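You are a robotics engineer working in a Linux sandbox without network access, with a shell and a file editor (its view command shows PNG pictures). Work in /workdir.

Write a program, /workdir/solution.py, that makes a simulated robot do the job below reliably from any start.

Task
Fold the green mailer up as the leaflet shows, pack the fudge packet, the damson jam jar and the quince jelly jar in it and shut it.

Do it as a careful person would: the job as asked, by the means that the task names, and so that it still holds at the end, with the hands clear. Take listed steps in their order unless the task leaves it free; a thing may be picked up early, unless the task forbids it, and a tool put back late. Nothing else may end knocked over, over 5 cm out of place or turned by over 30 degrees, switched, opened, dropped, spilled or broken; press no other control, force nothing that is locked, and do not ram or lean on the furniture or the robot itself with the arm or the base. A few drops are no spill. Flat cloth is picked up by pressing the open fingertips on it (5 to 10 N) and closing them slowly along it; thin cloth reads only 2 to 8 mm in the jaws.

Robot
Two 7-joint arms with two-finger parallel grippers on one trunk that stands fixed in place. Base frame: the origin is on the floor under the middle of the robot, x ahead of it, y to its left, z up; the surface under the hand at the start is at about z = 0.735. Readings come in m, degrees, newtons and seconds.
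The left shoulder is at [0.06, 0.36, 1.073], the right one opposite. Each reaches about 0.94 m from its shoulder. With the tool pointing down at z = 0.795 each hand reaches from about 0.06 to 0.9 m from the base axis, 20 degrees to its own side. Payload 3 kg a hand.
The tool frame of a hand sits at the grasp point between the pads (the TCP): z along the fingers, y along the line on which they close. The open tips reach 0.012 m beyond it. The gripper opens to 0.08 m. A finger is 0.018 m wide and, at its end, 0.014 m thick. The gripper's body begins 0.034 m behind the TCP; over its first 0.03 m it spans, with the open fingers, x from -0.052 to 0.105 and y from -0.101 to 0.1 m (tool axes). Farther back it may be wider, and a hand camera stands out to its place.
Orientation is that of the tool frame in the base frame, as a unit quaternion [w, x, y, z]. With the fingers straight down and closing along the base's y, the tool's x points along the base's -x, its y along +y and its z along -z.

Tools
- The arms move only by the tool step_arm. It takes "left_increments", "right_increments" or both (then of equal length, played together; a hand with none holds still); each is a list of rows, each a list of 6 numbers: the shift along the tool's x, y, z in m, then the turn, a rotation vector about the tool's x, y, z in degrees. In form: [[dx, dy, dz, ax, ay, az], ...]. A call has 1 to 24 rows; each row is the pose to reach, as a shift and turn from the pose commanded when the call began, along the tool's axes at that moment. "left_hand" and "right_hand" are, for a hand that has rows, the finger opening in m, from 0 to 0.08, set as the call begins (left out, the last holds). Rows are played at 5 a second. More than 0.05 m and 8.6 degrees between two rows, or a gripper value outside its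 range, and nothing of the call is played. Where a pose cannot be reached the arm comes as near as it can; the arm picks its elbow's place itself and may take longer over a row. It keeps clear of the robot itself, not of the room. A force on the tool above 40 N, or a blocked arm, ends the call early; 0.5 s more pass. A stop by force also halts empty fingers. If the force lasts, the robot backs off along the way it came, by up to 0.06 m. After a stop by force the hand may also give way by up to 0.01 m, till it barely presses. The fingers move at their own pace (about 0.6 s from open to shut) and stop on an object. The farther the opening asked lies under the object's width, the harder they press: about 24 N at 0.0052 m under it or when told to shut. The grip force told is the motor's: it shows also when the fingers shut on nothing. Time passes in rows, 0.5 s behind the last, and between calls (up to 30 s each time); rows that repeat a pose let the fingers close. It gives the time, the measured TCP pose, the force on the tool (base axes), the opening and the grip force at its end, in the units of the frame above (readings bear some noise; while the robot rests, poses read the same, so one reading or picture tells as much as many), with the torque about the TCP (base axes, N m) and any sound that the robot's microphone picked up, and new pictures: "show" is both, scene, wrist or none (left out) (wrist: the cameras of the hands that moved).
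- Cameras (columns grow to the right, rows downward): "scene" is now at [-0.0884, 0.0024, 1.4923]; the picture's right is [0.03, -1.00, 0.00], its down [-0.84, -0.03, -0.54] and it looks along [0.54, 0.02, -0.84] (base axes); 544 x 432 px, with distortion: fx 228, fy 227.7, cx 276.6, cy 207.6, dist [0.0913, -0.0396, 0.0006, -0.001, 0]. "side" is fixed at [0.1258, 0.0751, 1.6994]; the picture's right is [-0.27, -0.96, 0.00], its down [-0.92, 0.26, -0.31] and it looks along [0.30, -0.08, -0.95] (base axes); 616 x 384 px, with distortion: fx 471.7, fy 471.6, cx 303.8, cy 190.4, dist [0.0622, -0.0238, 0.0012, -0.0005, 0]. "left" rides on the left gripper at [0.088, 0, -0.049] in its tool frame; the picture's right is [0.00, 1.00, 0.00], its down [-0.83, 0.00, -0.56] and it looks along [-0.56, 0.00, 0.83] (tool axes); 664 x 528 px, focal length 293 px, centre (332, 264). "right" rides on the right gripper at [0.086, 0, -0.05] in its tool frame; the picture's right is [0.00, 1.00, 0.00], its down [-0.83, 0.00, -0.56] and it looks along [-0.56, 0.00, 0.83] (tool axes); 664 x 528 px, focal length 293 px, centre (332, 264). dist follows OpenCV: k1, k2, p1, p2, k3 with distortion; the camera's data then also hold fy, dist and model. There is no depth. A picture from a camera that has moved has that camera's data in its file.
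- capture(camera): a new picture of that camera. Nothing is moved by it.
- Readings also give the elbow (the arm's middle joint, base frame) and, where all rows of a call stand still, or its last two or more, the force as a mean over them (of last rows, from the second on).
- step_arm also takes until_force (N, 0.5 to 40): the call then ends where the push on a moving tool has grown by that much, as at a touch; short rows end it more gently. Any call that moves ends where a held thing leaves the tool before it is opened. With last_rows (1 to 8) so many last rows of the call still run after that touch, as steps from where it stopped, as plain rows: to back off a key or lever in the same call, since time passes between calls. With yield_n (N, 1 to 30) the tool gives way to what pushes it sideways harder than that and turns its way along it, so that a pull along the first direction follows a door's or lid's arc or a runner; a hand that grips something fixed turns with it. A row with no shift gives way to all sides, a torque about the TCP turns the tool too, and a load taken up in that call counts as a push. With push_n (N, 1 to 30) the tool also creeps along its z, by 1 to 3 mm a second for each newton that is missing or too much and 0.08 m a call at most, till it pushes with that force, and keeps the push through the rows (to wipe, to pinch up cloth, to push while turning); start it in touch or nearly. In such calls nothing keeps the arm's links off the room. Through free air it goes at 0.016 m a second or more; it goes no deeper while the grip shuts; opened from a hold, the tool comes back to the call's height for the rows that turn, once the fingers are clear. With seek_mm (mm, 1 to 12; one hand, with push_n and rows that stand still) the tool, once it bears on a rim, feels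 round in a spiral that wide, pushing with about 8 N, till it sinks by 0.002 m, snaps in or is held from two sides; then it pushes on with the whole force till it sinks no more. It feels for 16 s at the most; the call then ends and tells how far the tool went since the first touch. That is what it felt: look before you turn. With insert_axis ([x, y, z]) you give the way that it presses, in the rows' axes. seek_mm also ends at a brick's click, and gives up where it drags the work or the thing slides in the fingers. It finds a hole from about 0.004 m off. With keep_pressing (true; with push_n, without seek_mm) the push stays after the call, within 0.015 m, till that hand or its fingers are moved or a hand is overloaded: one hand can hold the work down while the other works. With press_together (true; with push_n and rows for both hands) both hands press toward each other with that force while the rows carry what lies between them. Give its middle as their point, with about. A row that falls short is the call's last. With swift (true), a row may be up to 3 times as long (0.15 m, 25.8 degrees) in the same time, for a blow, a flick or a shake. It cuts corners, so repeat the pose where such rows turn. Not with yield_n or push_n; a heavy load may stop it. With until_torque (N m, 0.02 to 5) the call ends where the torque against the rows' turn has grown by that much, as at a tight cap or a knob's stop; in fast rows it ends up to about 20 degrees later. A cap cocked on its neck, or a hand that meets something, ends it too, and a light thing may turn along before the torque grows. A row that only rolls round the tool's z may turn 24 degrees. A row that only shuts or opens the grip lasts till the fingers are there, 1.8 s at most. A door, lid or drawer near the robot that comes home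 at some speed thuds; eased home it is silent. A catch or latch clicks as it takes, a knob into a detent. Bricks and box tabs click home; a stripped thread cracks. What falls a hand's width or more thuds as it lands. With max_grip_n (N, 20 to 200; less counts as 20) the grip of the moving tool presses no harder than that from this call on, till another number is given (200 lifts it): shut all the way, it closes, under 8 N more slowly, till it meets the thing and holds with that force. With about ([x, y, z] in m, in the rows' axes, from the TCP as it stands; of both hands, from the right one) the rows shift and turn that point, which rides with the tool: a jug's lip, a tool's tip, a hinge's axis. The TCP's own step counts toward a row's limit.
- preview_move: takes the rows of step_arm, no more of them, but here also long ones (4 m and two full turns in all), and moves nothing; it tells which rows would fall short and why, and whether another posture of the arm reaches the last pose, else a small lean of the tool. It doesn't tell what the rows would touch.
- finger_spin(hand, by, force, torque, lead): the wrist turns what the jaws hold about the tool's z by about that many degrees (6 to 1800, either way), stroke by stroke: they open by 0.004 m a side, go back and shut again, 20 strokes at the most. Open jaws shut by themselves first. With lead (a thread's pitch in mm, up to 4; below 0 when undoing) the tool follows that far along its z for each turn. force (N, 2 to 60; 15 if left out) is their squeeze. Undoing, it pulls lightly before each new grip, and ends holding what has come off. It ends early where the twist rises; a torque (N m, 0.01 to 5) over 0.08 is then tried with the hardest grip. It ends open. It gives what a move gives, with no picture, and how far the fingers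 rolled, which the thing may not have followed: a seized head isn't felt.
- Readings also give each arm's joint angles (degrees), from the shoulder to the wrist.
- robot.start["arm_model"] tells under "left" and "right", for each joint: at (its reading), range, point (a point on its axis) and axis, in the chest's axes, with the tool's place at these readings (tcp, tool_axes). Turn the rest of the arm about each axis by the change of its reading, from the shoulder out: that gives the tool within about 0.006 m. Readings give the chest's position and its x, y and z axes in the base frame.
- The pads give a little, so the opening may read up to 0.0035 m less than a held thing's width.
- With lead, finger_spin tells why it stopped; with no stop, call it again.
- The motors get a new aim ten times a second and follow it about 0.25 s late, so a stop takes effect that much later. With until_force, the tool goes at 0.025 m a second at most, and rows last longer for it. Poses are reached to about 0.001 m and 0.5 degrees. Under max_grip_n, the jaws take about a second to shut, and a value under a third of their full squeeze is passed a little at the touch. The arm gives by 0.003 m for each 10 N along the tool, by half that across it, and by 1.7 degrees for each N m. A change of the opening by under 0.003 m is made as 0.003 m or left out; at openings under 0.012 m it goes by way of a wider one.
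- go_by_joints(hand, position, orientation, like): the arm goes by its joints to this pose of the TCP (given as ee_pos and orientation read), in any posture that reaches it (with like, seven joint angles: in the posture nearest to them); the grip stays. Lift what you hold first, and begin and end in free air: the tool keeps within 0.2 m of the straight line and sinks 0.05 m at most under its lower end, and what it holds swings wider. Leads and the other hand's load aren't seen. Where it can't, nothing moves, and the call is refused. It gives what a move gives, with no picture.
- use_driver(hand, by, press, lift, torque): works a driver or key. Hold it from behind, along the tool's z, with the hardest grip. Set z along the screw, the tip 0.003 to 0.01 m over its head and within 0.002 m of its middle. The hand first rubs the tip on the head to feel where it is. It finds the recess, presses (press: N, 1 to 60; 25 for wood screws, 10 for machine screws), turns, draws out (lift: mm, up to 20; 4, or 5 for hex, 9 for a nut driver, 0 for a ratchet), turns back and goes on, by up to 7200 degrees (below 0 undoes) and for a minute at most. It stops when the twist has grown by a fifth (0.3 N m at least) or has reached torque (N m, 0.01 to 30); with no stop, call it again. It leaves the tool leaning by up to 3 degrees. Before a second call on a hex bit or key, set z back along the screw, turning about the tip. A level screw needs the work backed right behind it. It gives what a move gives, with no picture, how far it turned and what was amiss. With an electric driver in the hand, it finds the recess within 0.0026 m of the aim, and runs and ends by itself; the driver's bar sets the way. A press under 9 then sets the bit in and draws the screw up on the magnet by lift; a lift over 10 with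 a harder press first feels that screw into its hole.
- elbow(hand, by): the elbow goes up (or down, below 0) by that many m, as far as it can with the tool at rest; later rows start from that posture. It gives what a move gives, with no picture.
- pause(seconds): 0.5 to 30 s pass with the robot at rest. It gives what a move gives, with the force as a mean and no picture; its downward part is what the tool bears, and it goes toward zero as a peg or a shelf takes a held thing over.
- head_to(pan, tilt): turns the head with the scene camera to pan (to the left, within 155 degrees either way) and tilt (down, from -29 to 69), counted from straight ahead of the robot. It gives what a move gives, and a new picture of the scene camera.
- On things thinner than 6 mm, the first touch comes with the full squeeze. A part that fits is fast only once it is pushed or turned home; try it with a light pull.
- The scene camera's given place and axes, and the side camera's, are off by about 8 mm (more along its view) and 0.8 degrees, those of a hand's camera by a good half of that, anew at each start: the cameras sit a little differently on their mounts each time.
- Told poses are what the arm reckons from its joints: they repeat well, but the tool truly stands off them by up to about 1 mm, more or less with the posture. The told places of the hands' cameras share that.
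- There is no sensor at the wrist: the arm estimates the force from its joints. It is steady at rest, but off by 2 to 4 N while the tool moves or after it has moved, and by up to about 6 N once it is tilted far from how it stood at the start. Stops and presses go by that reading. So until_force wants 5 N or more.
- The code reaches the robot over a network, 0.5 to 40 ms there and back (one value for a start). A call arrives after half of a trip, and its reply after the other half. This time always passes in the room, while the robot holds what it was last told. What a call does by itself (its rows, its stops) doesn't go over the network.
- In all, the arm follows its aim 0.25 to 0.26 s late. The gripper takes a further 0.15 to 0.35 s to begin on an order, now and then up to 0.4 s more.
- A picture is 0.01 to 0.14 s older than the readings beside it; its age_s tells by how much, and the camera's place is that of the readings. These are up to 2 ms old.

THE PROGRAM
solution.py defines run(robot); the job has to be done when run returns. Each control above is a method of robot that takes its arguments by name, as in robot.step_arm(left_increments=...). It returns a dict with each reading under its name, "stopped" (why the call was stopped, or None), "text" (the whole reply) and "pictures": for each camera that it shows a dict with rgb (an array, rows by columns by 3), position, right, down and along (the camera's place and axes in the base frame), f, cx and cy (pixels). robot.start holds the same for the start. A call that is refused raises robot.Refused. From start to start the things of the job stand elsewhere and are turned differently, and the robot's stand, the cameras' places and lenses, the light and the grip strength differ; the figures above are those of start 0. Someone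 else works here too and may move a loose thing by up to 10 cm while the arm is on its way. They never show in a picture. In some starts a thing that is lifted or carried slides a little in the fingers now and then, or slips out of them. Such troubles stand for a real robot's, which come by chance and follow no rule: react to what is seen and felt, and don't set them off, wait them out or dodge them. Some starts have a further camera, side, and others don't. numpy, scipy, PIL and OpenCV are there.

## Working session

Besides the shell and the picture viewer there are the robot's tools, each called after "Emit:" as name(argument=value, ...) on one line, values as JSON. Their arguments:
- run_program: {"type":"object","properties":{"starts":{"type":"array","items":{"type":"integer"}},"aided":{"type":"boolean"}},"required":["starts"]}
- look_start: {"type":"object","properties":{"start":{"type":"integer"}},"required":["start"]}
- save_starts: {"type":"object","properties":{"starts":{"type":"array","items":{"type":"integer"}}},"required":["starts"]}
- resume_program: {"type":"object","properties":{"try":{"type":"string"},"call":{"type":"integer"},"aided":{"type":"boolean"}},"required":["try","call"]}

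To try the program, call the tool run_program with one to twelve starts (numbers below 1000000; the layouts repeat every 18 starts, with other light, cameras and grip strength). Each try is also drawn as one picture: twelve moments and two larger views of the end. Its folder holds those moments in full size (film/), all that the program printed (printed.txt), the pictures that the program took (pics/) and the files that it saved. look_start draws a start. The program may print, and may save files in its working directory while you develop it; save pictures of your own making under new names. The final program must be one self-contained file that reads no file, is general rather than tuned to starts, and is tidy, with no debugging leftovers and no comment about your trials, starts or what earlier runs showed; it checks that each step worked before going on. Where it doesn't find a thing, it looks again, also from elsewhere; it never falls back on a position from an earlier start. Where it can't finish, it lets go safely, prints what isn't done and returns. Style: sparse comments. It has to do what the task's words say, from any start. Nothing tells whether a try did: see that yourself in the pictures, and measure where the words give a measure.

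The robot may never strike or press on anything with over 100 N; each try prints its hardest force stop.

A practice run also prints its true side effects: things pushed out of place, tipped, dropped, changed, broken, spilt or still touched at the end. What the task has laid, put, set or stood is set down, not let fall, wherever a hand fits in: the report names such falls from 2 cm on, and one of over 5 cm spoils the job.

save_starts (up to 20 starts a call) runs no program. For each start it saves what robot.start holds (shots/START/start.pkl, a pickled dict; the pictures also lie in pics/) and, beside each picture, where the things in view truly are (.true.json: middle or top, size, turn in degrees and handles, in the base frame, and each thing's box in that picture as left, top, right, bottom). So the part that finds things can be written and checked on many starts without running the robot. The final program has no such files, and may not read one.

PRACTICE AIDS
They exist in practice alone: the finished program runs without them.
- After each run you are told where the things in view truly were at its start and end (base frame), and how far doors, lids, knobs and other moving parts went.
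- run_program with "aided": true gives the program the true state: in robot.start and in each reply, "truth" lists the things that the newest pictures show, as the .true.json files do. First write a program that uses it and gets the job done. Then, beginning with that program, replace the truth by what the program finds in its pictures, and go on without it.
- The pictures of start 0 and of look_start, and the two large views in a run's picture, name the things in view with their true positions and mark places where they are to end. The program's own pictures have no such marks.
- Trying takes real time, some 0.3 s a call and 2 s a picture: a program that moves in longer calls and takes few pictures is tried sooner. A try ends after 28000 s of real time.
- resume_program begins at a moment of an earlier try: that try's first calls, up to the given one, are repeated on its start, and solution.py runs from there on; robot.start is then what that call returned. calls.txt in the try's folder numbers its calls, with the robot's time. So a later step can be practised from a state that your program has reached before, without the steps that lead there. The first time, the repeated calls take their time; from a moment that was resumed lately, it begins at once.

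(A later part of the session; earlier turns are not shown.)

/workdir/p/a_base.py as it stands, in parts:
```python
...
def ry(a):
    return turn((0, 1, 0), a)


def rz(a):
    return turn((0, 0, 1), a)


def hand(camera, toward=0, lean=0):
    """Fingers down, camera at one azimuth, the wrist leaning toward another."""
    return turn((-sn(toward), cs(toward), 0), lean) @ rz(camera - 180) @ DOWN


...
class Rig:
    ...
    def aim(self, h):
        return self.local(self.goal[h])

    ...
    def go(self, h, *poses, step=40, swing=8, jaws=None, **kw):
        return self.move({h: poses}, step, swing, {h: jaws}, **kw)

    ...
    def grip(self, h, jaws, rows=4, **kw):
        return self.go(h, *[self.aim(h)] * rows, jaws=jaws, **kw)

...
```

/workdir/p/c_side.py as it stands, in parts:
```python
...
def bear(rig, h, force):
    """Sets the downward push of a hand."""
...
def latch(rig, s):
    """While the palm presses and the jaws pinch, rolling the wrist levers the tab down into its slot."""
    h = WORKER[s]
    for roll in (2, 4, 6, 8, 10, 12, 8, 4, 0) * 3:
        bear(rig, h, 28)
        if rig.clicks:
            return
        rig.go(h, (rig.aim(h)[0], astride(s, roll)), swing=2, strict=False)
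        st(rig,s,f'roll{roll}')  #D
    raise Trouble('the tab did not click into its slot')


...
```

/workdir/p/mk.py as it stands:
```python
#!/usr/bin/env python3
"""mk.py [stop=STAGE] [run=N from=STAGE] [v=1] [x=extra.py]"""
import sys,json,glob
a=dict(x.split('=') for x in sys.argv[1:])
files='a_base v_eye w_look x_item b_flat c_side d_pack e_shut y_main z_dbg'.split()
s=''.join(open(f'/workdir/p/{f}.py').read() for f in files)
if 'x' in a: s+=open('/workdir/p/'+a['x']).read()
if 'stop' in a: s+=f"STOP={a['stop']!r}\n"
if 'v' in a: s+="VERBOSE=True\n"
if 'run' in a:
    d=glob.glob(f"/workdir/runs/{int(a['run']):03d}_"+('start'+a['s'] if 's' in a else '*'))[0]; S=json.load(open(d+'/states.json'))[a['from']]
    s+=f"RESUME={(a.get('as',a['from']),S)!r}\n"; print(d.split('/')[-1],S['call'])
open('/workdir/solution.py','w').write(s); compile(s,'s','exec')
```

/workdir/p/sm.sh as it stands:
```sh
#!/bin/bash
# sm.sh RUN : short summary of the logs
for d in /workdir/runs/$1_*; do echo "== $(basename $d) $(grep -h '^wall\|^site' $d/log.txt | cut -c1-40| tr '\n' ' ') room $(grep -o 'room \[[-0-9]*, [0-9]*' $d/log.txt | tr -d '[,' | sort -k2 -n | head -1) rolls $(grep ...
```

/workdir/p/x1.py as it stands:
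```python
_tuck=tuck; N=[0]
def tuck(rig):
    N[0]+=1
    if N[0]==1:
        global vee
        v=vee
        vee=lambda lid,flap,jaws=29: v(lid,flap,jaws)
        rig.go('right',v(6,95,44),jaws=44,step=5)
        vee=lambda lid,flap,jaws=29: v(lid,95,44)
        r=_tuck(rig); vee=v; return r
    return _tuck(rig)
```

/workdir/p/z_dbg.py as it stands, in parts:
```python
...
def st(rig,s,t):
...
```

Emit:
run_program(starts=[22,24,25,26,29,32])

```text
start 22: the program ran to its end; ended at 553 s after 302 calls; force stops 0; side effects: treat box lid is still touched; treat box left side is still touched; treat box left inner is still touched; treat box left roll is still touched; picture: runs/149_start22/film.png
truly, at the start (base frame, m): green mailer middle [0.458, 0.042, 0.736], turned 40.0 degrees; fudge packet middle [0.344, -0.242, 0.744], turned 117.0 degrees; green mailer inside top [0.455, 0.046, 0.738], turned 40.0 degrees; damson jam jar middle [0.414, 0.286, 0.755], turned -87.0 degrees; quince jelly jar middle [0.563, 0.285, 0.755], turned -8.0 degrees; green mailer front wall middle [0.509, -0.019, 0.736], turned to 0.0 degrees (shut 90.0, open 0.0); green mailer left front ear middle [0.424, -0.088, 0.736], turned to -0.0 degrees (shut 90.0, open 0.0); green mailer right lid wing middle [0.435, 0.23, 0.736], turned to 0.0 degrees (shut 90.0, open 0.0); green mailer right front ear middle [0.592, 0.051, 0.736], turned to -0.0 degrees (shut 90.0, open 0.0); green mailer right back ear middle [0.491, 0.173, 0.736], turned to 0.0 degrees (shut 90.0, open 0.0); green mailer right inner wall middle [0.605, 0.164, 0.736], turned to -0.0 degrees (shut 90.0, open 0.0); green mailer right wall top middle [0.579, 0.143, 0.736], turned to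 -0.0 degrees (shut 90.0, open 0.0); green mailer right outer wall middle [0.552, 0.121, 0.736], turned to -0.0 degrees (shut 90.0, open 0.0); green mailer left outer wall middle [0.363, -0.036, 0.736], turned to -0.0 degrees (shut 90.0, open 0.0); green mailer left wall top middle [0.336, -0.058, 0.736], turned to -0.0 degrees (shut 90.0, open 0.0); green mailer lid middle [0.356, 0.165, 0.736], turned to -0.0 degrees (shut 90.0, open 0.0)
truly, at the end (base frame, m): green mailer middle [0.478, 0.014, 0.739], turned 85.0 degrees; fudge packet middle [0.56, -0.321, 0.744], turned -180.0 degrees; green mailer inside top [0.474, 0.014, 0.74], turned 85.0 degrees; damson jam jar middle [0.459, 0.48, 0.755], turned -87.0 degrees; quince jelly jar middle [0.579, 0.48, 0.755], turned -9.0 degrees; green mailer left inner wall middle [0.47, -0.071, 0.771], turned to 104.8 degrees (shut 90.0, open 0.0); green mailer left outer wall middle [0.47, -0.077, 0.768], turned to 89.8 degrees (shut 90.0, open 0.0); green mailer left front ear middle [0.502, -0.077, 0.77], turned to 89.4 degrees (shut 90.0, open 0.0); green mailer left wall top middle [0.47, -0.075, 0.8], turned to 75.4 degrees (shut 90.0, open 0.0); green mailer right lid wing middle [0.433, 0.118, 0.851], turned to 1.5 degrees (shut 90.0, open 0.0); green mailer left back ear middle [0.44, -0.071, 0.768], turned to 89.4 degrees (shut 90.0, open 0.0); green mailer right inner wall middle [0.49, 0.154, 0.828], turned to 1.0 degrees (shut 90.0, open 0.0); green mailer right wall top middle [0.489, 0.138, 0.798], turned to 0.0 degrees (shut 90.0, open 0.0); green mailer left lid wing middle [0.415, -0.086, 0.846], turned to 0.2 degrees (shut 90.0, open 0.0); green mailer right back ear middle [0.456, 0.105, 0.772], turned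 to 84.7 degrees (shut 90.0, open 0.0); green mailer front wall middle [0.531, 0.008, 0.769], turned to 80.8 degrees (shut 90.0, open 0.0)
truly, parts that move: green mailer front wall turns from 90 (shut) to 0 (open) degrees: 0 at the start, -13.4 to 104.8 on the way, 80.8 at the end; green mailer left front ear turns from 90 (shut) to 0 (open) degrees: -0 at the start, -0 to 156.3 on the way, 89.4 at the end; green mailer right lid wing turns from 90 (shut) to 0 (open) degrees: 0 at the start, 0 to 4.2 on the way, 1.5 at the end; green mailer right front ear turns from 90 (shut) to 0 (open) degrees: -0 at the start, -0 to 156 on the way, 88.4 at the end; green mailer right back ear turns from 90 (shut) to 0 (open) degrees: 0 at the start, 0 to 133.3 on the way, 84.7 at the end; green mailer right inner wall turns from 90 (shut) to 0 (open) degrees: -0 at the start, -0 to 7.3 on the way, 1 at the end; green mailer right wall top turns from 90 (shut) to 0 (open) degrees: -0 at the start, -0.2 to 8.2 on the way, 0 at the end; green mailer right outer wall turns from 90 (shut) to 0 (open) degrees: -0 at the start, -0 to 112.2 on the way, 59.3 at the end
FAILED 302 Trouble('the tab did not click into its slot') ['latch_left:1068', 'latch:1045']

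start 24: the program ran to its end; ended at 939 s after 527 calls; force stops 0; side effects: none; picture: runs/149_start24/film.png
truly, at the start (base frame, m): green mailer middle [0.438, 0.028, 0.736], turned -96.0 degrees; fudge packet middle [0.539, -0.376, 0.744], turned 52.0 degrees; green mailer inside top [0.442, 0.028, 0.738], turned -96.0 degrees; damson jam jar middle [0.504, 0.373, 0.755], turned 26.0 degrees; quince jelly jar middle [0.562, 0.22, 0.755], turned -138.0 degrees; green mailer right lid wing middle [0.587, -0.089, 0.736], turned to 0.0 degrees (shut 90.0, open 0.0); green mailer right back ear middle [0.506, -0.088, 0.736], turned to 0.0 degrees (shut 90.0, open 0.0); green mailer left inner wall middle [0.457, 0.218, 0.736], turned to -0.0 degrees (shut 90.0, open 0.0); green mailer right inner wall middle [0.42, -0.162, 0.736], turned to -0.0 degrees (shut 90.0, open 0.0); green mailer right wall top middle [0.423, -0.129, 0.736], turned to -0.0 degrees (shut 90.0, open 0.0); green mailer right outer wall middle [0.426, -0.094, 0.736], turned to -0.0 degrees (shut 90.0, open 0.0); green mailer left wall top middle [0.453, 0.185, 0.736], turned to -0.0 degrees (shut 90.0, open 0.0); green mailer lid middle [0.597, 0.013, 0.736], turned to -0.0 degrees (shut 90.0, open 0.0); green mailer left back ear middle [0.527, 0.129, 0.736], turned to 0.0 degrees (shut 90.0, open 0.0); green mailer back wall middle [0.519, 0.02, 0.736], turned to -0.0 degrees (shut 90.0, open 0.0); green mailer left lid wing middle [0.606, 0.115, 0.736], turned to 0.0 degrees (shut 90.0, open 0.0)
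truly, at the end (base frame, m): green mailer middle [0.468, 0.004, 0.736], turned 82.0 degrees; fudge packet middle [0.463, -0.037, 0.747], turned -4.0 degrees; green mailer inside top [0.464, 0.004, 0.738], turned 82.0 degrees; damson jam jar middle [0.489, 0.034, 0.758], turned -26.0 degrees; quince jelly jar middle [0.447, 0.007, 0.758], turned -146.0 degrees; green mailer left wall top middle [0.455, -0.083, 0.8], turned to 88.5 degrees (shut 90.0, open 0.0); green mailer right wall top middle [0.48, 0.091, 0.8], turned to 90.2 degrees (shut 90.0, open 0.0); green mailer left outer wall middle [0.455, -0.086, 0.768], turned to 89.6 degrees (shut 90.0, open 0.0); green mailer left front ear middle [0.483, -0.087, 0.767], turned to 89.4 degrees (shut 90.0, open 0.0); green mailer left lid wing middle [0.454, -0.075, 0.774], turned to 89.1 degrees (shut 90.0, open 0.0); green mailer left inner wall middle [0.456, -0.079, 0.769], turned to 90.8 degrees (shut 90.0, open 0.0); green mailer right outer wall middle [0.48, 0.094, 0.768], turned to 89.6 degrees (shut 90.0, open 0.0); green mailer left back ear middle [0.428, -0.079, 0.766], turned to 89.4 degrees (shut 90.0, open 0.0); green mailer right inner wall middle [0.479, 0.087, 0.769], turned to 89.1 degrees (shut 90.0, open 0.0); green mailer right lid wing middle [0.476, 0.078, 0.775], turned to 102.9 degrees (shut 90.0, open 0.0); green mailer right front ear middle [0.508, 0.087, 0.767], turned to 89.5 degrees (shut 90.0, open 0.0)
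truly, parts that move: green mailer right lid wing turns from 90 (shut) to 0 (open) degrees: 0 at the start, 0 to 172 on the way, 102.9 at the end; green mailer right back ear turns from 90 (shut) to 0 (open) degrees: 0 at the start, 0 to 134.1 on the way, 89.4 at the end; green mailer left inner wall turns from 90 (shut) to 0 (open) degrees: -0 at the start, -0 to 119.9 on the way, 90.8 at the end; green mailer right inner wall turns from 90 (shut) to 0 (open) degrees: -0 at the start, -0 to 111.6 on the way, 89.1 at the end; green mailer right wall top turns from 90 (shut) to 0 (open) degrees: -0 at the start, -0 to 99.1 on the way, 90.2 at the end; green mailer right outer wall turns from 90 (shut) to 0 (open) degrees: -0 at the start, -0 to 111.9 on the way, 89.6 at the end; green mailer left wall top turns from 90 (shut) to 0 (open) degrees: -0 at the start, -0 to 89.7 on the way, 88.5 at the end; green mailer lid turns from 90 (shut) to 0 (open) degrees: -0 at the start, -2.3 to 91.5 on the way, 91.5 at the end
DONE

start 25: the program ran to its end; ended at 100 s after 43 calls; force stops 0; side effects: none; picture: runs/149_start25/film.png
truly, at the start (base frame, m): green mailer middle [0.478, 0.078, 0.736], turned -85.0 degrees; fudge packet middle [0.514, -0.33, 0.744], turned -1.0 degrees; green mailer inside top [0.482, 0.078, 0.738], turned -85.0 degrees; damson jam jar middle [0.39, 0.253, 0.755], turned -52.0 degrees; quince jelly jar middle [0.541, 0.462, 0.755], turned -59.0 degrees; green mailer right inner wall middle [0.494, -0.113, 0.736], turned to -0.0 degrees (shut 90.0, open 0.0); green mailer right wall top middle [0.491, -0.079, 0.736], turned to -0.0 degrees (shut 90.0, open 0.0); green mailer right outer wall middle [0.488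, -0.044, 0.736], turned to -0.0 degrees (shut 90.0, open 0.0); green mailer right back ear middle [0.566, -0.024, 0.736], turned to 0.0 degrees (shut 90.0, open 0.0); green mailer left inner wall middle [0.463, 0.268, 0.736], turned to -0.0 degrees (shut 90.0, open 0.0); green mailer right lid wing middle [0.645, -0.012, 0.736], turned to 0.0 degrees (shut 90.0, open 0.0); green mailer left wall top middle [0.466, 0.234, 0.736], turned to -0.0 degrees (shut 90.0, open 0.0); green mailer right front ear middle [0.408, -0.037, 0.736], turned to -0.0 degrees (shut 90.0, open 0.0); green mailer left outer wall middle [0.468, 0.2, 0.736], turned to -0.0 degrees (shut 90.0, open 0.0); green mailer left back ear middle [0.548, 0.192, 0.736], turned to 0.0 degrees (shut 90.0, open 0.0); green mailer back wall middle [0.559, 0.084, 0.736], turned to -0.0 degrees (shut 90.0, open 0.0)
truly, at the end (base frame, m): green mailer middle [0.478, 0.078, 0.736], turned -85.0 degrees; fudge packet middle [0.514, -0.33, 0.744], turned -1.0 degrees; green mailer inside top [0.482, 0.078, 0.738], turned -85.0 degrees; damson jam jar middle [0.39, 0.253, 0.755], turned -52.0 degrees; quince jelly jar middle [0.541, 0.462, 0.755], turned -59.0 degrees; green mailer left inner wall middle [0.463, 0.268, 0.736], turned to -0.0 degrees (shut 90.0, open 0.0); green mailer left wall top middle [0.466, 0.234, 0.736], turned to -0.0 degrees (shut 90.0, open 0.0); green mailer right inner wall middle [0.494, -0.113, 0.736], turned to -0.0 degrees (shut 90.0, open 0.0); green mailer left outer wall middle [0.468, 0.2, 0.736], turned to -0.0 degrees (shut 90.0, open 0.0); green mailer right wall top middle [0.491, -0.079, 0.736], turned to -0.0 degrees (shut 90.0, open 0.0); green mailer left back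 ear middle [0.548, 0.192, 0.736], turned to 0.0 degrees (shut 90.0, open 0.0); green mailer right outer wall middle [0.488, -0.044, 0.736], turned to -0.0 degrees (shut 90.0, open 0.0); green mailer left front ear middle [0.391, 0.18, 0.736], turned to -0.0 degrees (shut 90.0, open 0.0); green mailer right front ear middle [0.408, -0.037, 0.736], turned to -0.0 degrees (shut 90.0, open 0.0); green mailer right back ear middle [0.566, -0.024, 0.736], turned to 0.0 degrees (shut 90.0, open 0.0); green mailer left lid wing middle [0.629, 0.192, 0.736], turned to 0.0 degrees (shut 90.0, open 0.0)
truly, parts that move: green mailer right inner wall turns from 90 (shut) to 0 (open) degrees: -0 at the start, -0 to -0 on the way, -0 at the end; green mailer right wall top turns from 90 (shut) to 0 (open) degrees: -0 at the start, -0 to -0 on the way, -0 at the end; green mailer right outer wall turns from 90 (shut) to 0 (open) degrees: -0 at the start, -0 to -0 on the way, -0 at the end; green mailer right back ear turns from 90 (shut) to 0 (open) degrees: 0 at the start, 0 to 0 on the way, 0 at the end; green mailer left inner wall turns from 90 (shut) to 0 (open) degrees: -0 at the start, -0 to -0 on the way, -0 at the end; green mailer right lid wing turns from 90 (shut) to 0 (open) degrees: 0 at the start, 0 to 0 on the way, 0 at the end; green mailer left wall top turns from 90 (shut) to 0 (open) degrees: -0 at the start, -0 to -0 on the way, -0 at the end; green mailer right front ear turns from 90 (shut) to 0 (open) degrees: -0 at the start, -0 to -0 on the way, -0 at the end
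FAILED 43 Trouble('the blank was not found') ['clear_table:730', 'survey:613']

start 26: the program ran to its end; ended at 935 s after 508 calls; force stops 0; side effects: none; picture: runs/149_start26/film.png
truly, at the start (base frame, m): green mailer middle [0.502, 0.127, 0.736], turned 132.0 degrees; fudge packet middle [0.625, -0.184, 0.744], turned -25.0 degrees; green mailer inside top [0.499, 0.124, 0.738], turned 132.0 degrees; damson jam jar middle [0.442, 0.38, 0.755], turned 124.0 degrees; quince jelly jar middle [0.629, 0.329, 0.755], turned 92.0 degrees; green mailer left inner wall middle [0.629, -0.016, 0.736], turned to -0.0 degrees (shut 90.0, open 0.0); green mailer left wall top middle [0.606, 0.009, 0.736], turned to -0.0 degrees (shut 90.0, open 0.0); green mailer right front ear middle [0.489, 0.261, 0.736], turned to -0.0 degrees (shut 90.0, open 0.0); green mailer left outer wall middle [0.583, 0.035, 0.736], turned to -0.0 degrees (shut 90.0, open 0.0); green mailer left back ear middle [0.515, -0.007, 0.736], turned to 0.0 degrees (shut 90.0, open 0.0); leaflet middle [0.908, -0.037, 0.868], turned -88.0 degrees; green mailer left lid wing middle [0.451, -0.055, 0.736], turned to 0.0 degrees (shut 90.0, open 0.0); green mailer front wall middle [0.562, 0.18, 0.736], turned to 0.0 degrees (shut 90.0, open 0.0); green mailer left front ear middle [0.633, 0.098, 0.736], turned to -0.0 degrees (shut 90.0, open 0.0); green mailer right wall top middle [0.397, 0.245, 0.736], turned to -0.0 degrees (shut 90.0, open 0.0); green mailer right inner wall middle [0.375, 0.27, 0.736], turned to -0.0 degrees (shut 90.0, open 0.0)
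truly, at the end (base frame, m): green mailer middle [0.458, 0.009, 0.736], turned 86.0 degrees; fudge packet middle [0.453, -0.031, 0.747], turned -3.0 degrees; green mailer inside top [0.454, 0.009, 0.738], turned 86.0 degrees; damson jam jar middle [0.482, 0.04, 0.758], turned 80.0 degrees; quince jelly jar middle [0.439, 0.012, 0.758], turned 81.0 degrees; green mailer right wall top middle [0.464, 0.096, 0.8], turned to 90.3 degrees (shut 90.0, open 0.0); green mailer left wall top middle [0.451, -0.078, 0.8], turned to 89.3 degrees (shut 90.0, open 0.0); green mailer right outer wall middle [0.465, 0.1, 0.768], turned to 89.6 degrees (shut 90.0, open 0.0); green mailer left outer wall middle [0.451, -0.082, 0.768], turned to 89.6 degrees (shut 90.0, open 0.0); green mailer left front ear middle [0.479, -0.08, 0.767], turned to 89.4 degrees (shut 90.0, open 0.0); green mailer left lid wing middle [0.45, -0.07, 0.774], turned to 89.0 degrees (shut 90.0, open 0.0); green mailer right inner wall middle [0.464, 0.093, 0.769], turned to 89.0 degrees (shut 90.0, open 0.0); green mailer right back ear middle [0.437, 0.098, 0.766], turned to 89.4 degrees (shut 90.0, open 0.0); green mailer left inner wall middle [0.451, -0.075, 0.769], turned to 90.1 degrees (shut 90.0, open 0.0); green mailer right front ear middle [0.492, 0.094, 0.767], turned to 89.5 degrees (shut 90.0, open 0.0); green mailer right lid wing middle [0.462, 0.083, 0.775], turned to 103.0 degrees (shut 90.0, open 0.0)
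truly, parts that move: green mailer left inner wall turns from 90 (shut) to 0 (open) degrees: -0 at the start, -0 to 117.6 on the way, 90.1 at the end; green mailer left wall top turns from 90 (shut) to 0 (open) degrees: -0 at the start, -0.2 to 89.8 on the way, 89.3 at the end; green mailer right front ear turns from 90 (shut) to 0 (open) degrees: -0 at the start, -0 to 155.7 on the way, 89.5 at the end; green mailer left outer wall turns from 90 (shut) to 0 (open) degrees: -0 at the start, -0.3 to 112.6 on the way, 89.6 at the end; green mailer left back ear turns from 90 (shut) to 0 (open) degrees: 0 at the start, 0 to 134 on the way, 89.4 at the end; green mailer left lid wing turns from 90 (shut) to 0 (open) degrees: 0 at the start, 0 to 148.3 on the way, 89 at the end; green mailer front wall turns from 90 (shut) to 0 (open) degrees: 0 at the start, -13.4 to 105.7 on the way, 89.2 at the end; green mailer left front ear turns from 90 (shut) to 0 (open) degrees: -0 at the start, -0 to 156 on the way, 89.4 at the end
DONE

start 29: the program ran to its end; ended at 752 s after 435 calls; force stops 0; side effects: none; picture: runs/149_start29/film.png
truly, at the start (base frame, m): green mailer middle [0.423, 0.112, 0.736], turned -99.0 degrees; fudge packet middle [0.505, -0.324, 0.744], turned -52.0 degrees; green mailer inside top [0.427, 0.111, 0.738], turned -99.0 degrees; damson jam jar middle [0.315, 0.378, 0.755], turned 64.0 degrees; quince jelly jar middle [0.512, 0.354, 0.755], turned 160.0 degrees; green mailer right lid wing middle [0.564, -0.014, 0.736], turned to 0.0 degrees (shut 90.0, open 0.0); green mailer right back ear middle [0.484, -0.008, 0.736], turned to 0.0 degrees (shut 90.0, open 0.0); green mailer right outer wall middle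 [0.403, -0.009, 0.736], turned to -0.0 degrees (shut 90.0, open 0.0); green mailer right wall top middle [0.398, -0.044, 0.736], turned to -0.0 degrees (shut 90.0, open 0.0); green mailer lid middle [0.58, 0.087, 0.736], turned to -0.0 degrees (shut 90.0, open 0.0); green mailer back wall middle [0.502, 0.099, 0.736], turned to -0.0 degrees (shut 90.0, open 0.0); green mailer right inner wall middle [0.393, -0.077, 0.736], turned to -0.0 degrees (shut 90.0, open 0.0); green mailer tuck flap middle [0.655, 0.075, 0.736], turned to -0.0 degrees (shut 90.0, open 0.0); green mailer left inner wall middle [0.453, 0.301, 0.736], turned to -0.0 degrees (shut 90.0, open 0.0); green mailer right front ear middle [0.328, 0.017, 0.736], turned to -0.0 degrees (shut 90.0, open 0.0); green mailer left wall top middle [0.448, 0.267, 0.736], turned to -0.0 degrees (shut 90.0, open 0.0)
truly, at the end (base frame, m): green mailer middle [0.47, 0.005, 0.736], turned 88.0 degrees; fudge packet middle [0.469, -0.037, 0.747], turned 0.0 degrees; green mailer inside top [0.466, 0.005, 0.738], turned 88.0 degrees; damson jam jar middle [0.46, 0.48, 0.755], turned 64.0 degrees; quince jelly jar middle [0.454, 0.006, 0.758], turned 159.0 degrees; green mailer left lid wing middle [0.415, -0.095, 0.846], turned to -0.3 degrees (shut 90.0, open 0.0); green mailer left wall top middle [0.466, -0.083, 0.8], turned to 89.3 degrees (shut 90.0, open 0.0); green mailer left outer wall middle [0.466, -0.086, 0.768], turned to 89.6 degrees (shut 90.0, open 0.0); green mailer left front ear middle [0.494, -0.084, 0.767], turned to 89.4 degrees (shut 90.0, open 0.0); green mailer left inner wall middle [0.467, -0.079, 0.769], turned to 90.0 degrees (shut 90.0, open 0.0); green mailer left back ear middle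 [0.439, -0.081, 0.767], turned to 89.4 degrees (shut 90.0, open 0.0); green mailer tuck flap middle [0.418, 0.007, 0.922], turned to 0.1 degrees (shut 90.0, open 0.0); green mailer lid middle [0.419, 0.007, 0.847], turned to -0.8 degrees (shut 90.0, open 0.0); green mailer front wall middle [0.52, 0.003, 0.768], turned to 89.4 degrees (shut 90.0, open 0.0); green mailer back wall middle [0.421, 0.007, 0.768], turned to 89.4 degrees (shut 90.0, open 0.0); green mailer right wall top middle [0.474, 0.093, 0.8], turned to 90.3 degrees (shut 90.0, open 0.0)
truly, parts that move: green mailer right lid wing turns from 90 (shut) to 0 (open) degrees: 0 at the start, 0 to 3.7 on the way, 1.4 at the end; green mailer right back ear turns from 90 (shut) to 0 (open) degrees: 0 at the start, 0 to 132.8 on the way, 89.4 at the end; green mailer right outer wall turns from 90 (shut) to 0 (open) degrees: -0 at the start, -0 to 111.8 on the way, 89.6 at the end; green mailer right wall top turns from 90 (shut) to 0 (open) degrees: -0 at the start, -0 to 99.2 on the way, 90.3 at the end; green mailer lid turns from 90 (shut) to 0 (open) degrees: -0 at the start, -1.1 to 6.3 on the way, -0.8 at the end; green mailer back wall turns from 90 (shut) to 0 (open) degrees: -0 at the start, -0 to 115.4 on the way, 89.4 at the end; green mailer right inner wall turns from 90 (shut) to 0 (open) degrees: -0 at the start, -0 to 110.6 on the way, 89 at the end; green mailer tuck flap turns from 90 (shut) to 0 (open) degrees: -0 at the start, -0 to 0.1 on the way, 0.1 at the end
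FAILED 435 Trouble('the damson jam jar could not be picked up') ['pack:1142', 'stow:1114', 'take:687']

start 32: the program ran to its end; ended at 586 s after 333 calls; force stops 0; side effects: treat box lid is still touched; treat box left side is still touched; treat box left inner is still touched; treat box left roll is still touched; picture: runs/149_start32/film.png
truly, at the start (base frame, m): green mailer middle [0.446, 0.063, 0.736], turned 109.0 degrees; fudge packet middle [0.436, -0.173, 0.744], turned 37.0 degrees; green mailer inside top [0.443, 0.061, 0.738], turned 109.0 degrees; damson jam jar middle [0.301, 0.231, 0.755], turned 134.0 degrees; quince jelly jar middle [0.355, 0.364, 0.755], turned 63.0 degrees; green mailer left inner wall middle [0.509, -0.118, 0.736], turned to -0.0 degrees (shut 90.0, open 0.0); green mailer left front ear middle [0.557, -0.014, 0.736], turned to -0.0 degrees (shut 90.0, open 0.0); green mailer left wall top middle [0.498, -0.086, 0.736], turned to -0.0 degrees (shut 90.0, open 0.0); leaflet middle [0.806, 0.097, 0.868], turned -90.0 degrees; green mailer left outer wall middle [0.487, -0.053, 0.736], turned to -0.0 degrees (shut 90.0, open 0.0); green mailer right front ear middle [0.485, 0.191, 0.736], turned to -0.0 degrees (shut 90.0, open 0.0); green mailer right inner wall middle [0.384, 0.243, 0.736], turned to -0.0 degrees (shut 90.0, open 0.0); green mailer right wall top middle [0.395, 0.211, 0.736], turned to -0.0 degrees (shut 90.0, open 0.0); green mailer left back ear middle [0.408, -0.066, 0.736], turned to 0.0 degrees (shut 90.0, open 0.0); green mailer front wall middle [0.522, 0.089, 0.736], turned to 0.0 degrees (shut 90.0, open 0.0); green mailer right outer wall middle [0.406, 0.178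, 0.736], turned to -0.0 degrees (shut 90.0, open 0.0)
truly, at the end (base frame, m): green mailer middle [0.47, 0.013, 0.738], turned 87.0 degrees; fudge packet middle [0.56, -0.322, 0.744], turned 0.0 degrees; green mailer inside top [0.466, 0.013, 0.739], turned 87.0 degrees; damson jam jar middle [0.579, 0.48, 0.755], turned 134.0 degrees; quince jelly jar middle [0.459, 0.479, 0.755], turned 63.0 degrees; green mailer left inner wall middle [0.466, -0.072, 0.772], turned to 111.3 degrees (shut 90.0, open 0.0); green mailer left outer wall middle [0.465, -0.078, 0.768], turned to 90.0 degrees (shut 90.0, open 0.0); green mailer left front ear middle [0.499, -0.077, 0.77], turned to 89.5 degrees (shut 90.0, open 0.0); green mailer left wall top middle [0.466, -0.075, 0.801], turned to 68.8 degrees (shut 90.0, open 0.0); green mailer right lid wing middle [0.429, 0.116, 0.849], turned to 1.5 degrees (shut 90.0, open 0.0); green mailer left back ear middle [0.438, -0.074, 0.767], turned to 89.5 degrees (shut 90.0, open 0.0); green mailer right inner wall middle [0.478, 0.159, 0.822], turned to 1.1 degrees (shut 90.0, open 0.0); green mailer right wall top middle [0.477, 0.14, 0.794], turned to 0.2 degrees (shut 90.0, open 0.0); green mailer left lid wing middle [0.418, -0.088, 0.847], turned to 0.0 degrees (shut 90.0, open 0.0); green mailer front wall middle [0.524, 0.01, 0.768], turned to 79.9 degrees (shut 90.0, open 0.0); green mailer lid middle [0.424, 0.014, 0.848], turned to 2.2 degrees (shut 90.0, open 0.0)
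truly, parts that move: green mailer left inner wall turns from 90 (shut) to 0 (open) degrees: -0 at the start, -0 to 116 on the way, 111.3 at the end; green mailer left front ear turns from 90 (shut) to 0 (open) degrees: -0 at the start, -0 to 156.9 on the way, 89.5 at the end; green mailer left wall top turns from 90 (shut) to 0 (open) degrees: -0 at the start, -0 to 77.5 on the way, 68.8 at the end; green mailer left outer wall turns from 90 (shut) to 0 (open) degrees: -0 at the start, -0 to 113.1 on the way, 90 at the end; green mailer right front ear turns from 90 (shut) to 0 (open) degrees: -0 at the start, -0 to 155.4 on the way, 85.9 at the end; green mailer right inner wall turns from 90 (shut) to 0 (open) degrees: -0 at the start, -0 to 7.1 on the way, 1.1 at the end; green mailer right wall top turns from 90 (shut) to 0 (open) degrees: -0 at the start, -0 to 8 on the way, 0.2 at the end; green mailer left back ear turns from 90 (shut) to 0 (open) degrees: 0 at the start, 0 to 135.5 on the way, 89.5 at the end
FAILED 333 Trouble('the tab did not click into its slot') ['latch_left:1068', 'latch:1045']
```

```bash
cd /workdir; p/sm.sh 149
```

```text
== 149_start22 wall -570.0 site 480 [470.  10.]  room room 83 83 rolls 27 shuts 1 minq see 0.80
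  POSTURE [ 27.  -1.   0. 153.  30.  36.  22.]
FAILED 302 Trouble('the tab did not click into its slot') ['latch_left:1068', 'latch:1045']
== 149_start24 wall -640.0 site 480 [470.  10.]  room room 120 384 rolls 29 shuts 2 minq see 0.81
pressed -8.971990890187186 True
== 149_start25 wall -575.0  room room 999 0 rolls 0 shuts 0 minq 
FAILED 43 Trouble('the blank was not found') ['clear_table:730', 'survey:613']
== 149_start26 wall -575.0 site 480 [470.  10.]  room room 49 438 rolls 6 shuts 2 minq see 0.82
pressed -8.871990890187163 True
== 149_start29 wall -520.0 site 447.0 [470.  10.]  room room 33 109 rolls 4 shuts 2 minq see 0.81
unseen 60
unseen 60
unseen 60
unseen 60
unseen 60
unseen 60
unseen 60
FAILED 435 Trouble('the damson jam jar could not be picked up') ['pack:1142', 'stow:1114', 'take:687']
== 149_start32 wall -510.0 site 471.0 [470.  10.]  room room 23 242 rolls 27 shuts 1 minq see 0.80
FAILED 333 Trouble('the tab did not click into its slot') ['latch_left:1068', 'latch:1045']
```

```bash
cd /workdir/runs; for s in 22 32 24 26 29; do echo == $s; grep -B2 -A14 'hook_left' 149_start$s/log.txt | grep -v '^@' | cut -c1-135 | sed 's/green  //' | grep -v 'roll[48] \|roll10'; done; grep -h ' roll' 149_start24/log.txt | cut -c1-80 | sed -n '9,30p' | awk 'NR%3==0'; grep -h survey 149_start25/log.txt
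```

```text
== 22
207 see 0.90 x=469 y=9 yaw=90 front=62 back=49 fearR=82 bearR=77 outR=61 topR=4 inR=4
228 see 0.80 x=469 y=12 yaw=90 front=62 back=49 fearL=82 bearL=80 outL=61 inL=7 fearR=82 bearR=74 outR=60
243 palm g=0.3 op64.4 [-87.  -8.  43.] [-2.  2. 15.] [-0.67 -1.14  0.07]
255 lid g=0.3 op64.4 [-87.  -9.  43.] [-1. -1. 15.] [-0.79 -1.03 -0.18]
256 shut g=25.1 op12.8 [-87.  -9.  43.] [ 1. -1. 14.] [-0.52 -0.99 -0.08]
257 square g=25.0 op9.2 [-89.  -8.  42.] [-2. -1. 10.] [-0.44  0.05 -0.31]
262 roll2 g=24.9 op9.2 [-88.  -8.  42.] [-7.  6. 30.] [-0.5  -0.29 -0.2 ]
265 roll6 g=25.2 op10.0 [-88.  -8.  42.] [-7.  4. 25.] [-0.51 -0.77 -0.17]
269 roll12 g=24.7 op12.2 [-88.  -8.  41.] [-8.  6. 27.] [-0.51 -0.95  0.04]
276 roll0 g=24.8 op10.0 [-87.  -9.  41.] [-2.  4. 26.] [-0.86  0.19 -0.18]
== 32
220 see 0.88 x=468 y=8 yaw=91 front=60 back=50 fearR=82 bearR=76 outR=64
241 see 0.80 x=467 y=10 yaw=90 front=60 back=49 fearL=80 bearL=80 outL=60 inL=14 fearR=84 bearR=75 outR=60
257 palm g=0.2 op63.8 [-86.  -9.  42.] [ 1.  4. 15.] [-0.57 -0.67  0.25]
269 lid g=0.0 op63.8 [-86. -11.  42.] [ 2. -3. 16.] [-0.41 -0.5   0.05]
270 shut g=39.7 op11.6 [-86. -10.  42.] [ 3. -2. 16.] [-0.39 -0.58  0.28]
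271 square g=39.8 op8.9 [-88.  -9.  42.] [-1. -4. 12.] [ 0.37  0.05 -0.28]
278 roll2 g=40.2 op8.9 [-87. -10.  41.] [-6.  4. 29.] [-0.42 -0.25 -0.17]
281 roll6 g=40.0 op9.7 [-87. -10.  41.] [-6.  7. 30.] [-0.82 -0.84 -0.09]
288 roll12 g=39.8 op11.8 [-87. -10.  40.] [-4.  2. 25.] [-0.17 -0.8   0.21]
297 roll0 g=40.3 op9.3 [-86. -11.  41.] [-4.  3. 31.] [-1.1   0.31 -0.26]
== 24
218 see 0.93 x=470 y=8 yaw=91 front=62 back=49 fearR=82 bearR=79 outR=58 topR=5 inR=5
239 see 0.85 x=469 y=9 yaw=90 front=62 back=49 fearL=82 bearL=80 outL=61 inL=9 fearR=81 bearR=78 outR=58
253 palm g=0.2 op63.8 [-87.  -8.  43.] [-3.  1. 14.] [-0.39 -1.08  0.23]
265 lid g=1.1 op63.8 [-87. -10.  43.] [-2. -3. 10.] [-0.11 -0.9  -0.15]
266 shut g=39.9 op12.3 [-87.  -9.  43.] [-2. -1. 10.] [-0.16 -1.12  0.24]
267 square g=40.2 op8.8 [-89.  -9.  43.] [-5. -1. 10.] [-0.18 -0.11 -0.56]
272 roll2 g=40.3 op9.0 [-88.  -9.  42.] [-6.  4. 27.] [ 0.36 -0.41 -0.36]
274 roll6 g=39.9 op9.7 [-88.  -9.  42.] [-9.  5. 26.] [ 0.11 -0.99 -0.22]
279 roll12 g=39.9 op12.0 [-88.  -9.  41.] [-10.   5.  28.] [ 0.31 -1.07  0.18]
282 roll0 g=40.0 op9.0 [-87.  -9.  41.] [-5.  3. 27.] [-0.6   0.   -0.39]
== 26
236 see 0.87 x=465 y=9 yaw=91 front=62 back=49 fearR=80 bearR=78 outR=61 topR=4 inR=4
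257 see 0.87 x=465 y=11 yaw=90 front=63 back=49 fearL=83 bearL=80 outL=60 inL=6 fearR=80 bearR=74 outR=59
272 palm g=0.3 op64.0 [-87.  -8.  42.] [-1.  6. 14.] [-0.66 -0.8   0.05]
284 lid g=0.0 op64.4 [-87.  -9.  43.] [ 1. -0. 11.] [-0.34 -0.7  -0.39]
285 shut g=26.0 op12.6 [-86.  -9.  43.] [ 1.  2. 13.] [-0.53 -0.84 -0.19]
286 square g=26.8 op9.1 [-89.  -8.  42.] [-3.  0. 11.] [ 0.15 -0.04 -0.52]
291 roll2 g=26.5 op9.1 [-89.  -8.  42.] [-7.  8. 30.] [-0.18 -0.27 -0.61]
296 roll6 g=26.0 op10.1 [-88.  -9.  41.] [-6.  5. 28.] [-0.42 -0.46 -0.38]
301 roll12 g=25.8 CLICK op12.3 [-88.  -9.  40.] [-6.  7. 28.] [-0.33 -0.69 -0.04]
312 seat g=0.0 op23.4 [-88. -11.  38.] [-3.  7. 27.] [-0.92  0.   -0.24]
319 see 0.86 x=467 y=11 yaw=88 front=89 back=90 fearL=90 bearL=90 outL=90 topL=90 inL=90 fearR=72 bearR=72 outR=57 topR=5 inR=6
== 29
219 see 0.89 x=469 y=8 yaw=91 front=61 back=49 fearR=82 bearR=79 outR=60 topR=4 inR=5
240 see 0.81 x=468 y=7 yaw=90 front=61 back=49 fearL=82 bearL=81 outL=62 inL=8 fearR=82 bearR=73 outR=58
255 palm g=0.5 op64.4 [-86.  -8.  42.] [-1.  1. 14.] [-0.67 -1.05  0.19]
267 lid g=0.1 op64.4 [-86.  -9.  43.] [ 1. -2. 13.] [-0.54 -0.88 -0.1 ]
268 shut g=23.0 op12.9 [-86.  -9.  43.] [ 0. -3. 13.] [-0.46 -0.95  0.04]
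269 square g=23.1 op9.1 [-88.  -8.  42.] [-0. -3. 12.] [ 0.23  0.03 -0.17]
272 roll2 g=22.9 op9.1 [-88.  -8.  42.] [-5.  4. 25.] [-0.13 -0.18 -0.22]
276 roll6 g=23.1 op10.1 [-87.  -8.  41.] [-4.  3. 25.] [ 0.06 -0.23  0.03]
291 seat g=0.0 op24.1 [-86.  -9.  39.] [-4.  3. 27.] [-0.5   0.03 -0.16]
298 see 0.84 x=469 y=8 yaw=88 front=88 back=89 fearL=90 bearL=90 outL=90 topL=90 inL=90 fearR=75 bearR=75 outR=57 topR=6 inR=12
308 hooked g=0.3 op64.0 [87. -6. 46.] [-2. -0.  1.] [-0.25 -0.05 -0.02]
309 shut g=23.0 op9.5 [86. -7. 47.] [-3.  0.  3.] [-0.29  0.47 -0.22]
285 roll4 g=39.9 op9.2 [-87.  -9.  41.] [-5.  1. 26.] [-0.65 -0.75 -0.73]
295 roll10 g=40.1 op11.2 [-87. -10.  40.] [-7.  2. 29.] [-0.06 -1.04  0.1 ]
298 roll4 g=39.9 op10.3 [-86. -10.  41.] [-4.  2. 26.] [-0.56 -0.21 -0.23]
304 roll4 g=40.7 op9.2 [-86. -10.  41.] [-3.  4. 28.] [-0.76 -0.88 -0.56]
310 roll10 g=40.2 op11.0 [-86. -10.  40.] [-4.  3. 27.] [-0.42 -1.17 -0.07]
346 roll4 g=40.5 op9.5 [86. -8. 47.] [ 1.  6. 26.] [ 0.38  0.58 -0.31]
354 roll10 g=39.8 CLICK op11.5 [86. -8. 46.] [ 2.  7. 29.] [ 0.02  0.95 -0.46]
17 survey 0.08 green  x=535 y=127 yaw=172
30 survey 0.08 green  x=535 y=125 yaw=171
43 survey 0.08 green  x=534 y=127 yaw=174
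FAILED 43 Trouble('the blank was not found') ['clear_table:730', 'survey:613']
```

```bash
cd /workdir/p; sed -i 's/(2, 4, 6, 8, 10, 12, 8, 4, 0) \* 3/(2, 4, 6, 8, 10, 12, 8, 4, 0) * TRIES/' c_side.py; echo "TRIES=1" > x1.py; ./mk.py run=149 s=32 from=hook_left stop=hook_right v=1 x=x1.py
```

```text
149_start32 241
```

Emit:
resume_program(try="149_start32", call=241, aided=true)

```text
start 32: the program ran to its end; ended at 548 s after 81 calls; force stops 0; side effects: treat box lid is still touched; treat box right dust is still touched; treat box left side is still touched; treat box left inner is still touched; treat box left roll is still touched; picture: runs/150_start32/film.png
truly, at the start (base frame, m): green mailer middle [0.446, 0.063, 0.736], turned 109.0 degrees; fudge packet middle [0.436, -0.173, 0.744], turned 37.0 degrees; green mailer inside top [0.443, 0.061, 0.738], turned 109.0 degrees; damson jam jar middle [0.301, 0.231, 0.755], turned 134.0 degrees; quince jelly jar middle [0.355, 0.364, 0.755], turned 63.0 degrees; green mailer left inner wall middle [0.509, -0.118, 0.736], turned to -0.0 degrees (shut 90.0, open 0.0); green mailer left front ear middle [0.557, -0.014, 0.736], turned to -0.0 degrees (shut 90.0, open 0.0); green mailer left wall top middle [0.498, -0.086, 0.736], turned to -0.0 degrees (shut 90.0, open 0.0); leaflet middle [0.806, 0.097, 0.868], turned -90.0 degrees; green mailer left outer wall middle [0.487, -0.053, 0.736], turned to -0.0 degrees (shut 90.0, open 0.0); green mailer right front ear middle [0.485, 0.191, 0.736], turned to -0.0 degrees (shut 90.0, open 0.0); green mailer right inner wall middle [0.384, 0.243, 0.736], turned to -0.0 degrees (shut 90.0, open 0.0); green mailer right wall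 top middle [0.395, 0.211, 0.736], turned to -0.0 degrees (shut 90.0, open 0.0); green mailer left back ear middle [0.408, -0.066, 0.736], turned to 0.0 degrees (shut 90.0, open 0.0); green mailer front wall middle [0.522, 0.089, 0.736], turned to 0.0 degrees (shut 90.0, open 0.0); green mailer right outer wall middle [0.406, 0.178, 0.736], turned to -0.0 degrees (shut 90.0, open 0.0)
truly, at the end (base frame, m): green mailer middle [0.469, 0.011, 0.737], turned 88.0 degrees; fudge packet middle [0.56, -0.322, 0.744], turned 0.0 degrees; green mailer inside top [0.465, 0.011, 0.738], turned 88.0 degrees; damson jam jar middle [0.579, 0.48, 0.755], turned 134.0 degrees; quince jelly jar middle [0.459, 0.479, 0.755], turned 63.0 degrees; green mailer left inner wall middle [0.465, -0.073, 0.772], turned to 119.4 degrees (shut 90.0, open 0.0); green mailer left outer wall middle [0.465, -0.079, 0.768], turned to 90.4 degrees (shut 90.0, open 0.0); green mailer left front ear middle [0.494, -0.077, 0.767], turned to 89.9 degrees (shut 90.0, open 0.0); green mailer left wall top middle [0.465, -0.076, 0.801], turned to 60.2 degrees (shut 90.0, open 0.0); green mailer right lid wing middle [0.428, 0.115, 0.847], turned to 1.5 degrees (shut 90.0, open 0.0); green mailer left back ear middle [0.438, -0.075, 0.766], turned to 89.9 degrees (shut 90.0, open 0.0); green mailer right inner wall middle [0.475, 0.155, 0.822], turned to 1.1 degrees (shut 90.0, open 0.0); green mailer right wall top middle [0.474, 0.138, 0.793], turned to 0.2 degrees (shut 90.0, open 0.0); green mailer left lid wing middle [0.419, -0.089, 0.846], turned to 0.1 degrees (shut 90.0, open 0.0); green mailer front wall middle [0.519, 0.009, 0.768], turned to 88.4 degrees (shut 90.0, open 0.0); green mailer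 lid middle [0.423, 0.013, 0.847], turned to 2.9 degrees (shut 90.0, open 0.0)
truly, parts that move: green mailer left inner wall turns from 90 (shut) to 0 (open) degrees: -0 at the start, -0 to 119.6 on the way, 119.4 at the end; green mailer left front ear turns from 90 (shut) to 0 (open) degrees: -0 at the start, -0 to 156.9 on the way, 89.9 at the end; green mailer left wall top turns from 90 (shut) to 0 (open) degrees: -0 at the start, -0 to 68.4 on the way, 60.2 at the end; green mailer left outer wall turns from 90 (shut) to 0 (open) degrees: -0 at the start, -0 to 113.1 on the way, 90.4 at the end; green mailer right front ear turns from 90 (shut) to 0 (open) degrees: -0 at the start, -0 to 155.4 on the way, 86.3 at the end; green mailer right inner wall turns from 90 (shut) to 0 (open) degrees: -0 at the start, -0 to 7.1 on the way, 1.1 at the end; green mailer right wall top turns from 90 (shut) to 0 (open) degrees: -0 at the start, -0 to 8 on the way, 0.2 at the end; green mailer left back ear turns from 90 (shut) to 0 (open) degrees: 0 at the start, 0 to 135.5 on the way, 89.9 at the end
FAILED 322 Trouble('the tab did not click into its slot') ['latch_left:1068', 'latch:1045']
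```

```bash
cd /workdir; cut -c1-200 runs/150*/log.txt | tr -s ' '
```

```text
@ 241 hook_left t=486 room [999, 0]
259 palm f89 b50? lnan o87.1 t62.6 tab=51.33,15.6 g=0.0 op64.0 [-87. -8. 42.] [-0. 3. 15.] [-0.69 -0.8 0.27] box-1,0,-0.3 T0
274 lid f87 b92? l5 o87.2 t60.8 tab=51.32,15.8 g=0.6 op63.8 [-86. -10. 42.] [ 3. -2. 14.] [-0.49 -0.49 0.08] box-1,0,-0.4 T0
278 shut f89 b92? l1 o90.3 t63.7 tab=84.52,3.6 g=39.9 op11.8 [-86. -9. 42.] [ 2. -1. 13.] [-0.42 -0.87 0.4 ] box2,-3,-3.5 T0
282 square f89 b90? l5 o90.4 t60.0 tab=84.49,4.0 g=39.5 op8.7 [-88. -8. 42.] [-2. 1. 11.] [-0.46 0.07 -0.38] box0,-0,-2.0 T0
@ 282 latch_left t=537 room [23, 242]
289 roll2 f89 b92? l5 o90.4 t61.1 tab=84.43,3.9 g=39.9 op8.9 [-88. -8. 42.] [-4. 5. 29.] [-0.15 -0.25 -0.27] box0,-0,-2.0 T0
293 roll4 f89 b92? l5 o90.4 t62.8 tab=84.56,3.7 g=39.8 op9.3 [-88. -8. 42.] [-6. 3. 29.] [ 0.11 -0.52 -0.16] box0,-0,-2.0 T0
297 roll6 f89 b92? l5 o90.4 t64.7 tab=84.57,3.5 g=39.9 op9.9 [-88. -8. 42.] [-3. 3. 24.] [-0.06 -0.65 -0.07] box0,-0,-2.0 T0
302 roll8 f89 b92? l5 o90.4 t66.0 tab=84.51,3.3 g=40.1 op10.4 [-87. -9. 42.] [-3. 3. 29.] [ 0.19 -0.7 0.12] box0,-0,-2.0 T0
306 roll10 f89 b92? l5 o90.4 t67.2 tab=84.46,3.2 g=40.4 op11.0 [-87. -9. 42.] [-5. 4. 28.] [-0.1 -0.86 0.16] box0,-0,-2.0 T0
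310 roll12 f89 b92? l5 o90.4 t68.4 tab=84.51,3.1 g=40.0 op11.8 [-87. -9. 41.] [-4. 4. 28.] [ 0.08 -0.78 0.33] box0,-0,-2.0 T0
314 roll8 f88 b91? l3 o90.4 t66.0 tab=84.51,3.3 g=40.1 op10.8 [-86. -9. 41.] [-1. 5. 28.] [-0.44 -0.15 0.25] box1,-2,-2.8 T0
318 roll4 f88 b91? l3 o90.4 t61.8 tab=84.62,3.8 g=39.6 op9.7 [-87. -9. 42.] [-1. 3. 29.] [-0.15 0.09 0.05] box1,-2,-2.8 T0
322 roll0 f88 b91? l3 o90.4 t60.2 tab=84.48,3.9 g=39.5 op8.9 [-87. -9. 42.] [-1. 6. 30.] [-0.88 0.37 -0.32] box1,-2,-2.8 T0
FAILED 322 Trouble('the tab did not click into its slot') ['latch_left:1068', 'latch:1045']
```

```bash
cd /workdir/p; cat > xl.py <<'E'
s=-1; h='right'
def S(t): st(rig_[0],s,t)
rig_=[0]
def ori(roll=0,pitch=0,yaw=0): return rz(s*yaw)@ry(-s*roll)@hand(-90,-90,22+pitch)
def to(rig,*os,**kw): rig.go(h,*[(rig.aim(h)[0],ori(*o)) for o in os],swing=3,strict=False,**kw)
def A(rig):
    for r in 6,12,15,18,21:
        bear(rig,h,28); to(rig,(r,)); S(f'roll{r}')
        if rig.clicks: return
def B(rig):
    bear(rig,h,24); rig.grip(h,10.5,8,strict=False); S('10.5')
    for r in 0,3,6,9:
        to(rig,(r,)); bear(rig,h,30); S(f'roll{r}')
        if rig.clicks: return
def D(rig):
    for r in 0,0,6,6,12,12:
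        bear(rig,h,30); to(rig,(r,),(r,-6),(r,4),(r,-6),(r,0)); S(f'wig{r}')
        if rig.clicks: return
def xp(rig):
    rig_[0]=rig; rig.clicks=0; globals()[EXP](rig)
STAGES=(xp,)
E
cat > ex.sh <<'E'
#!/bin/bash
# ex.sh EXP mk-args
cd /workdir/p; cat ${XF:-xl.py} > x9.py; echo "EXP='$1'" >> x9.py; shift; ./mk.py "$@" as=xp x=x9.py v=1
E
chmod +x ex.sh; ./ex.sh A run=150 from=latch_left
```

```text
150_start32 282
```

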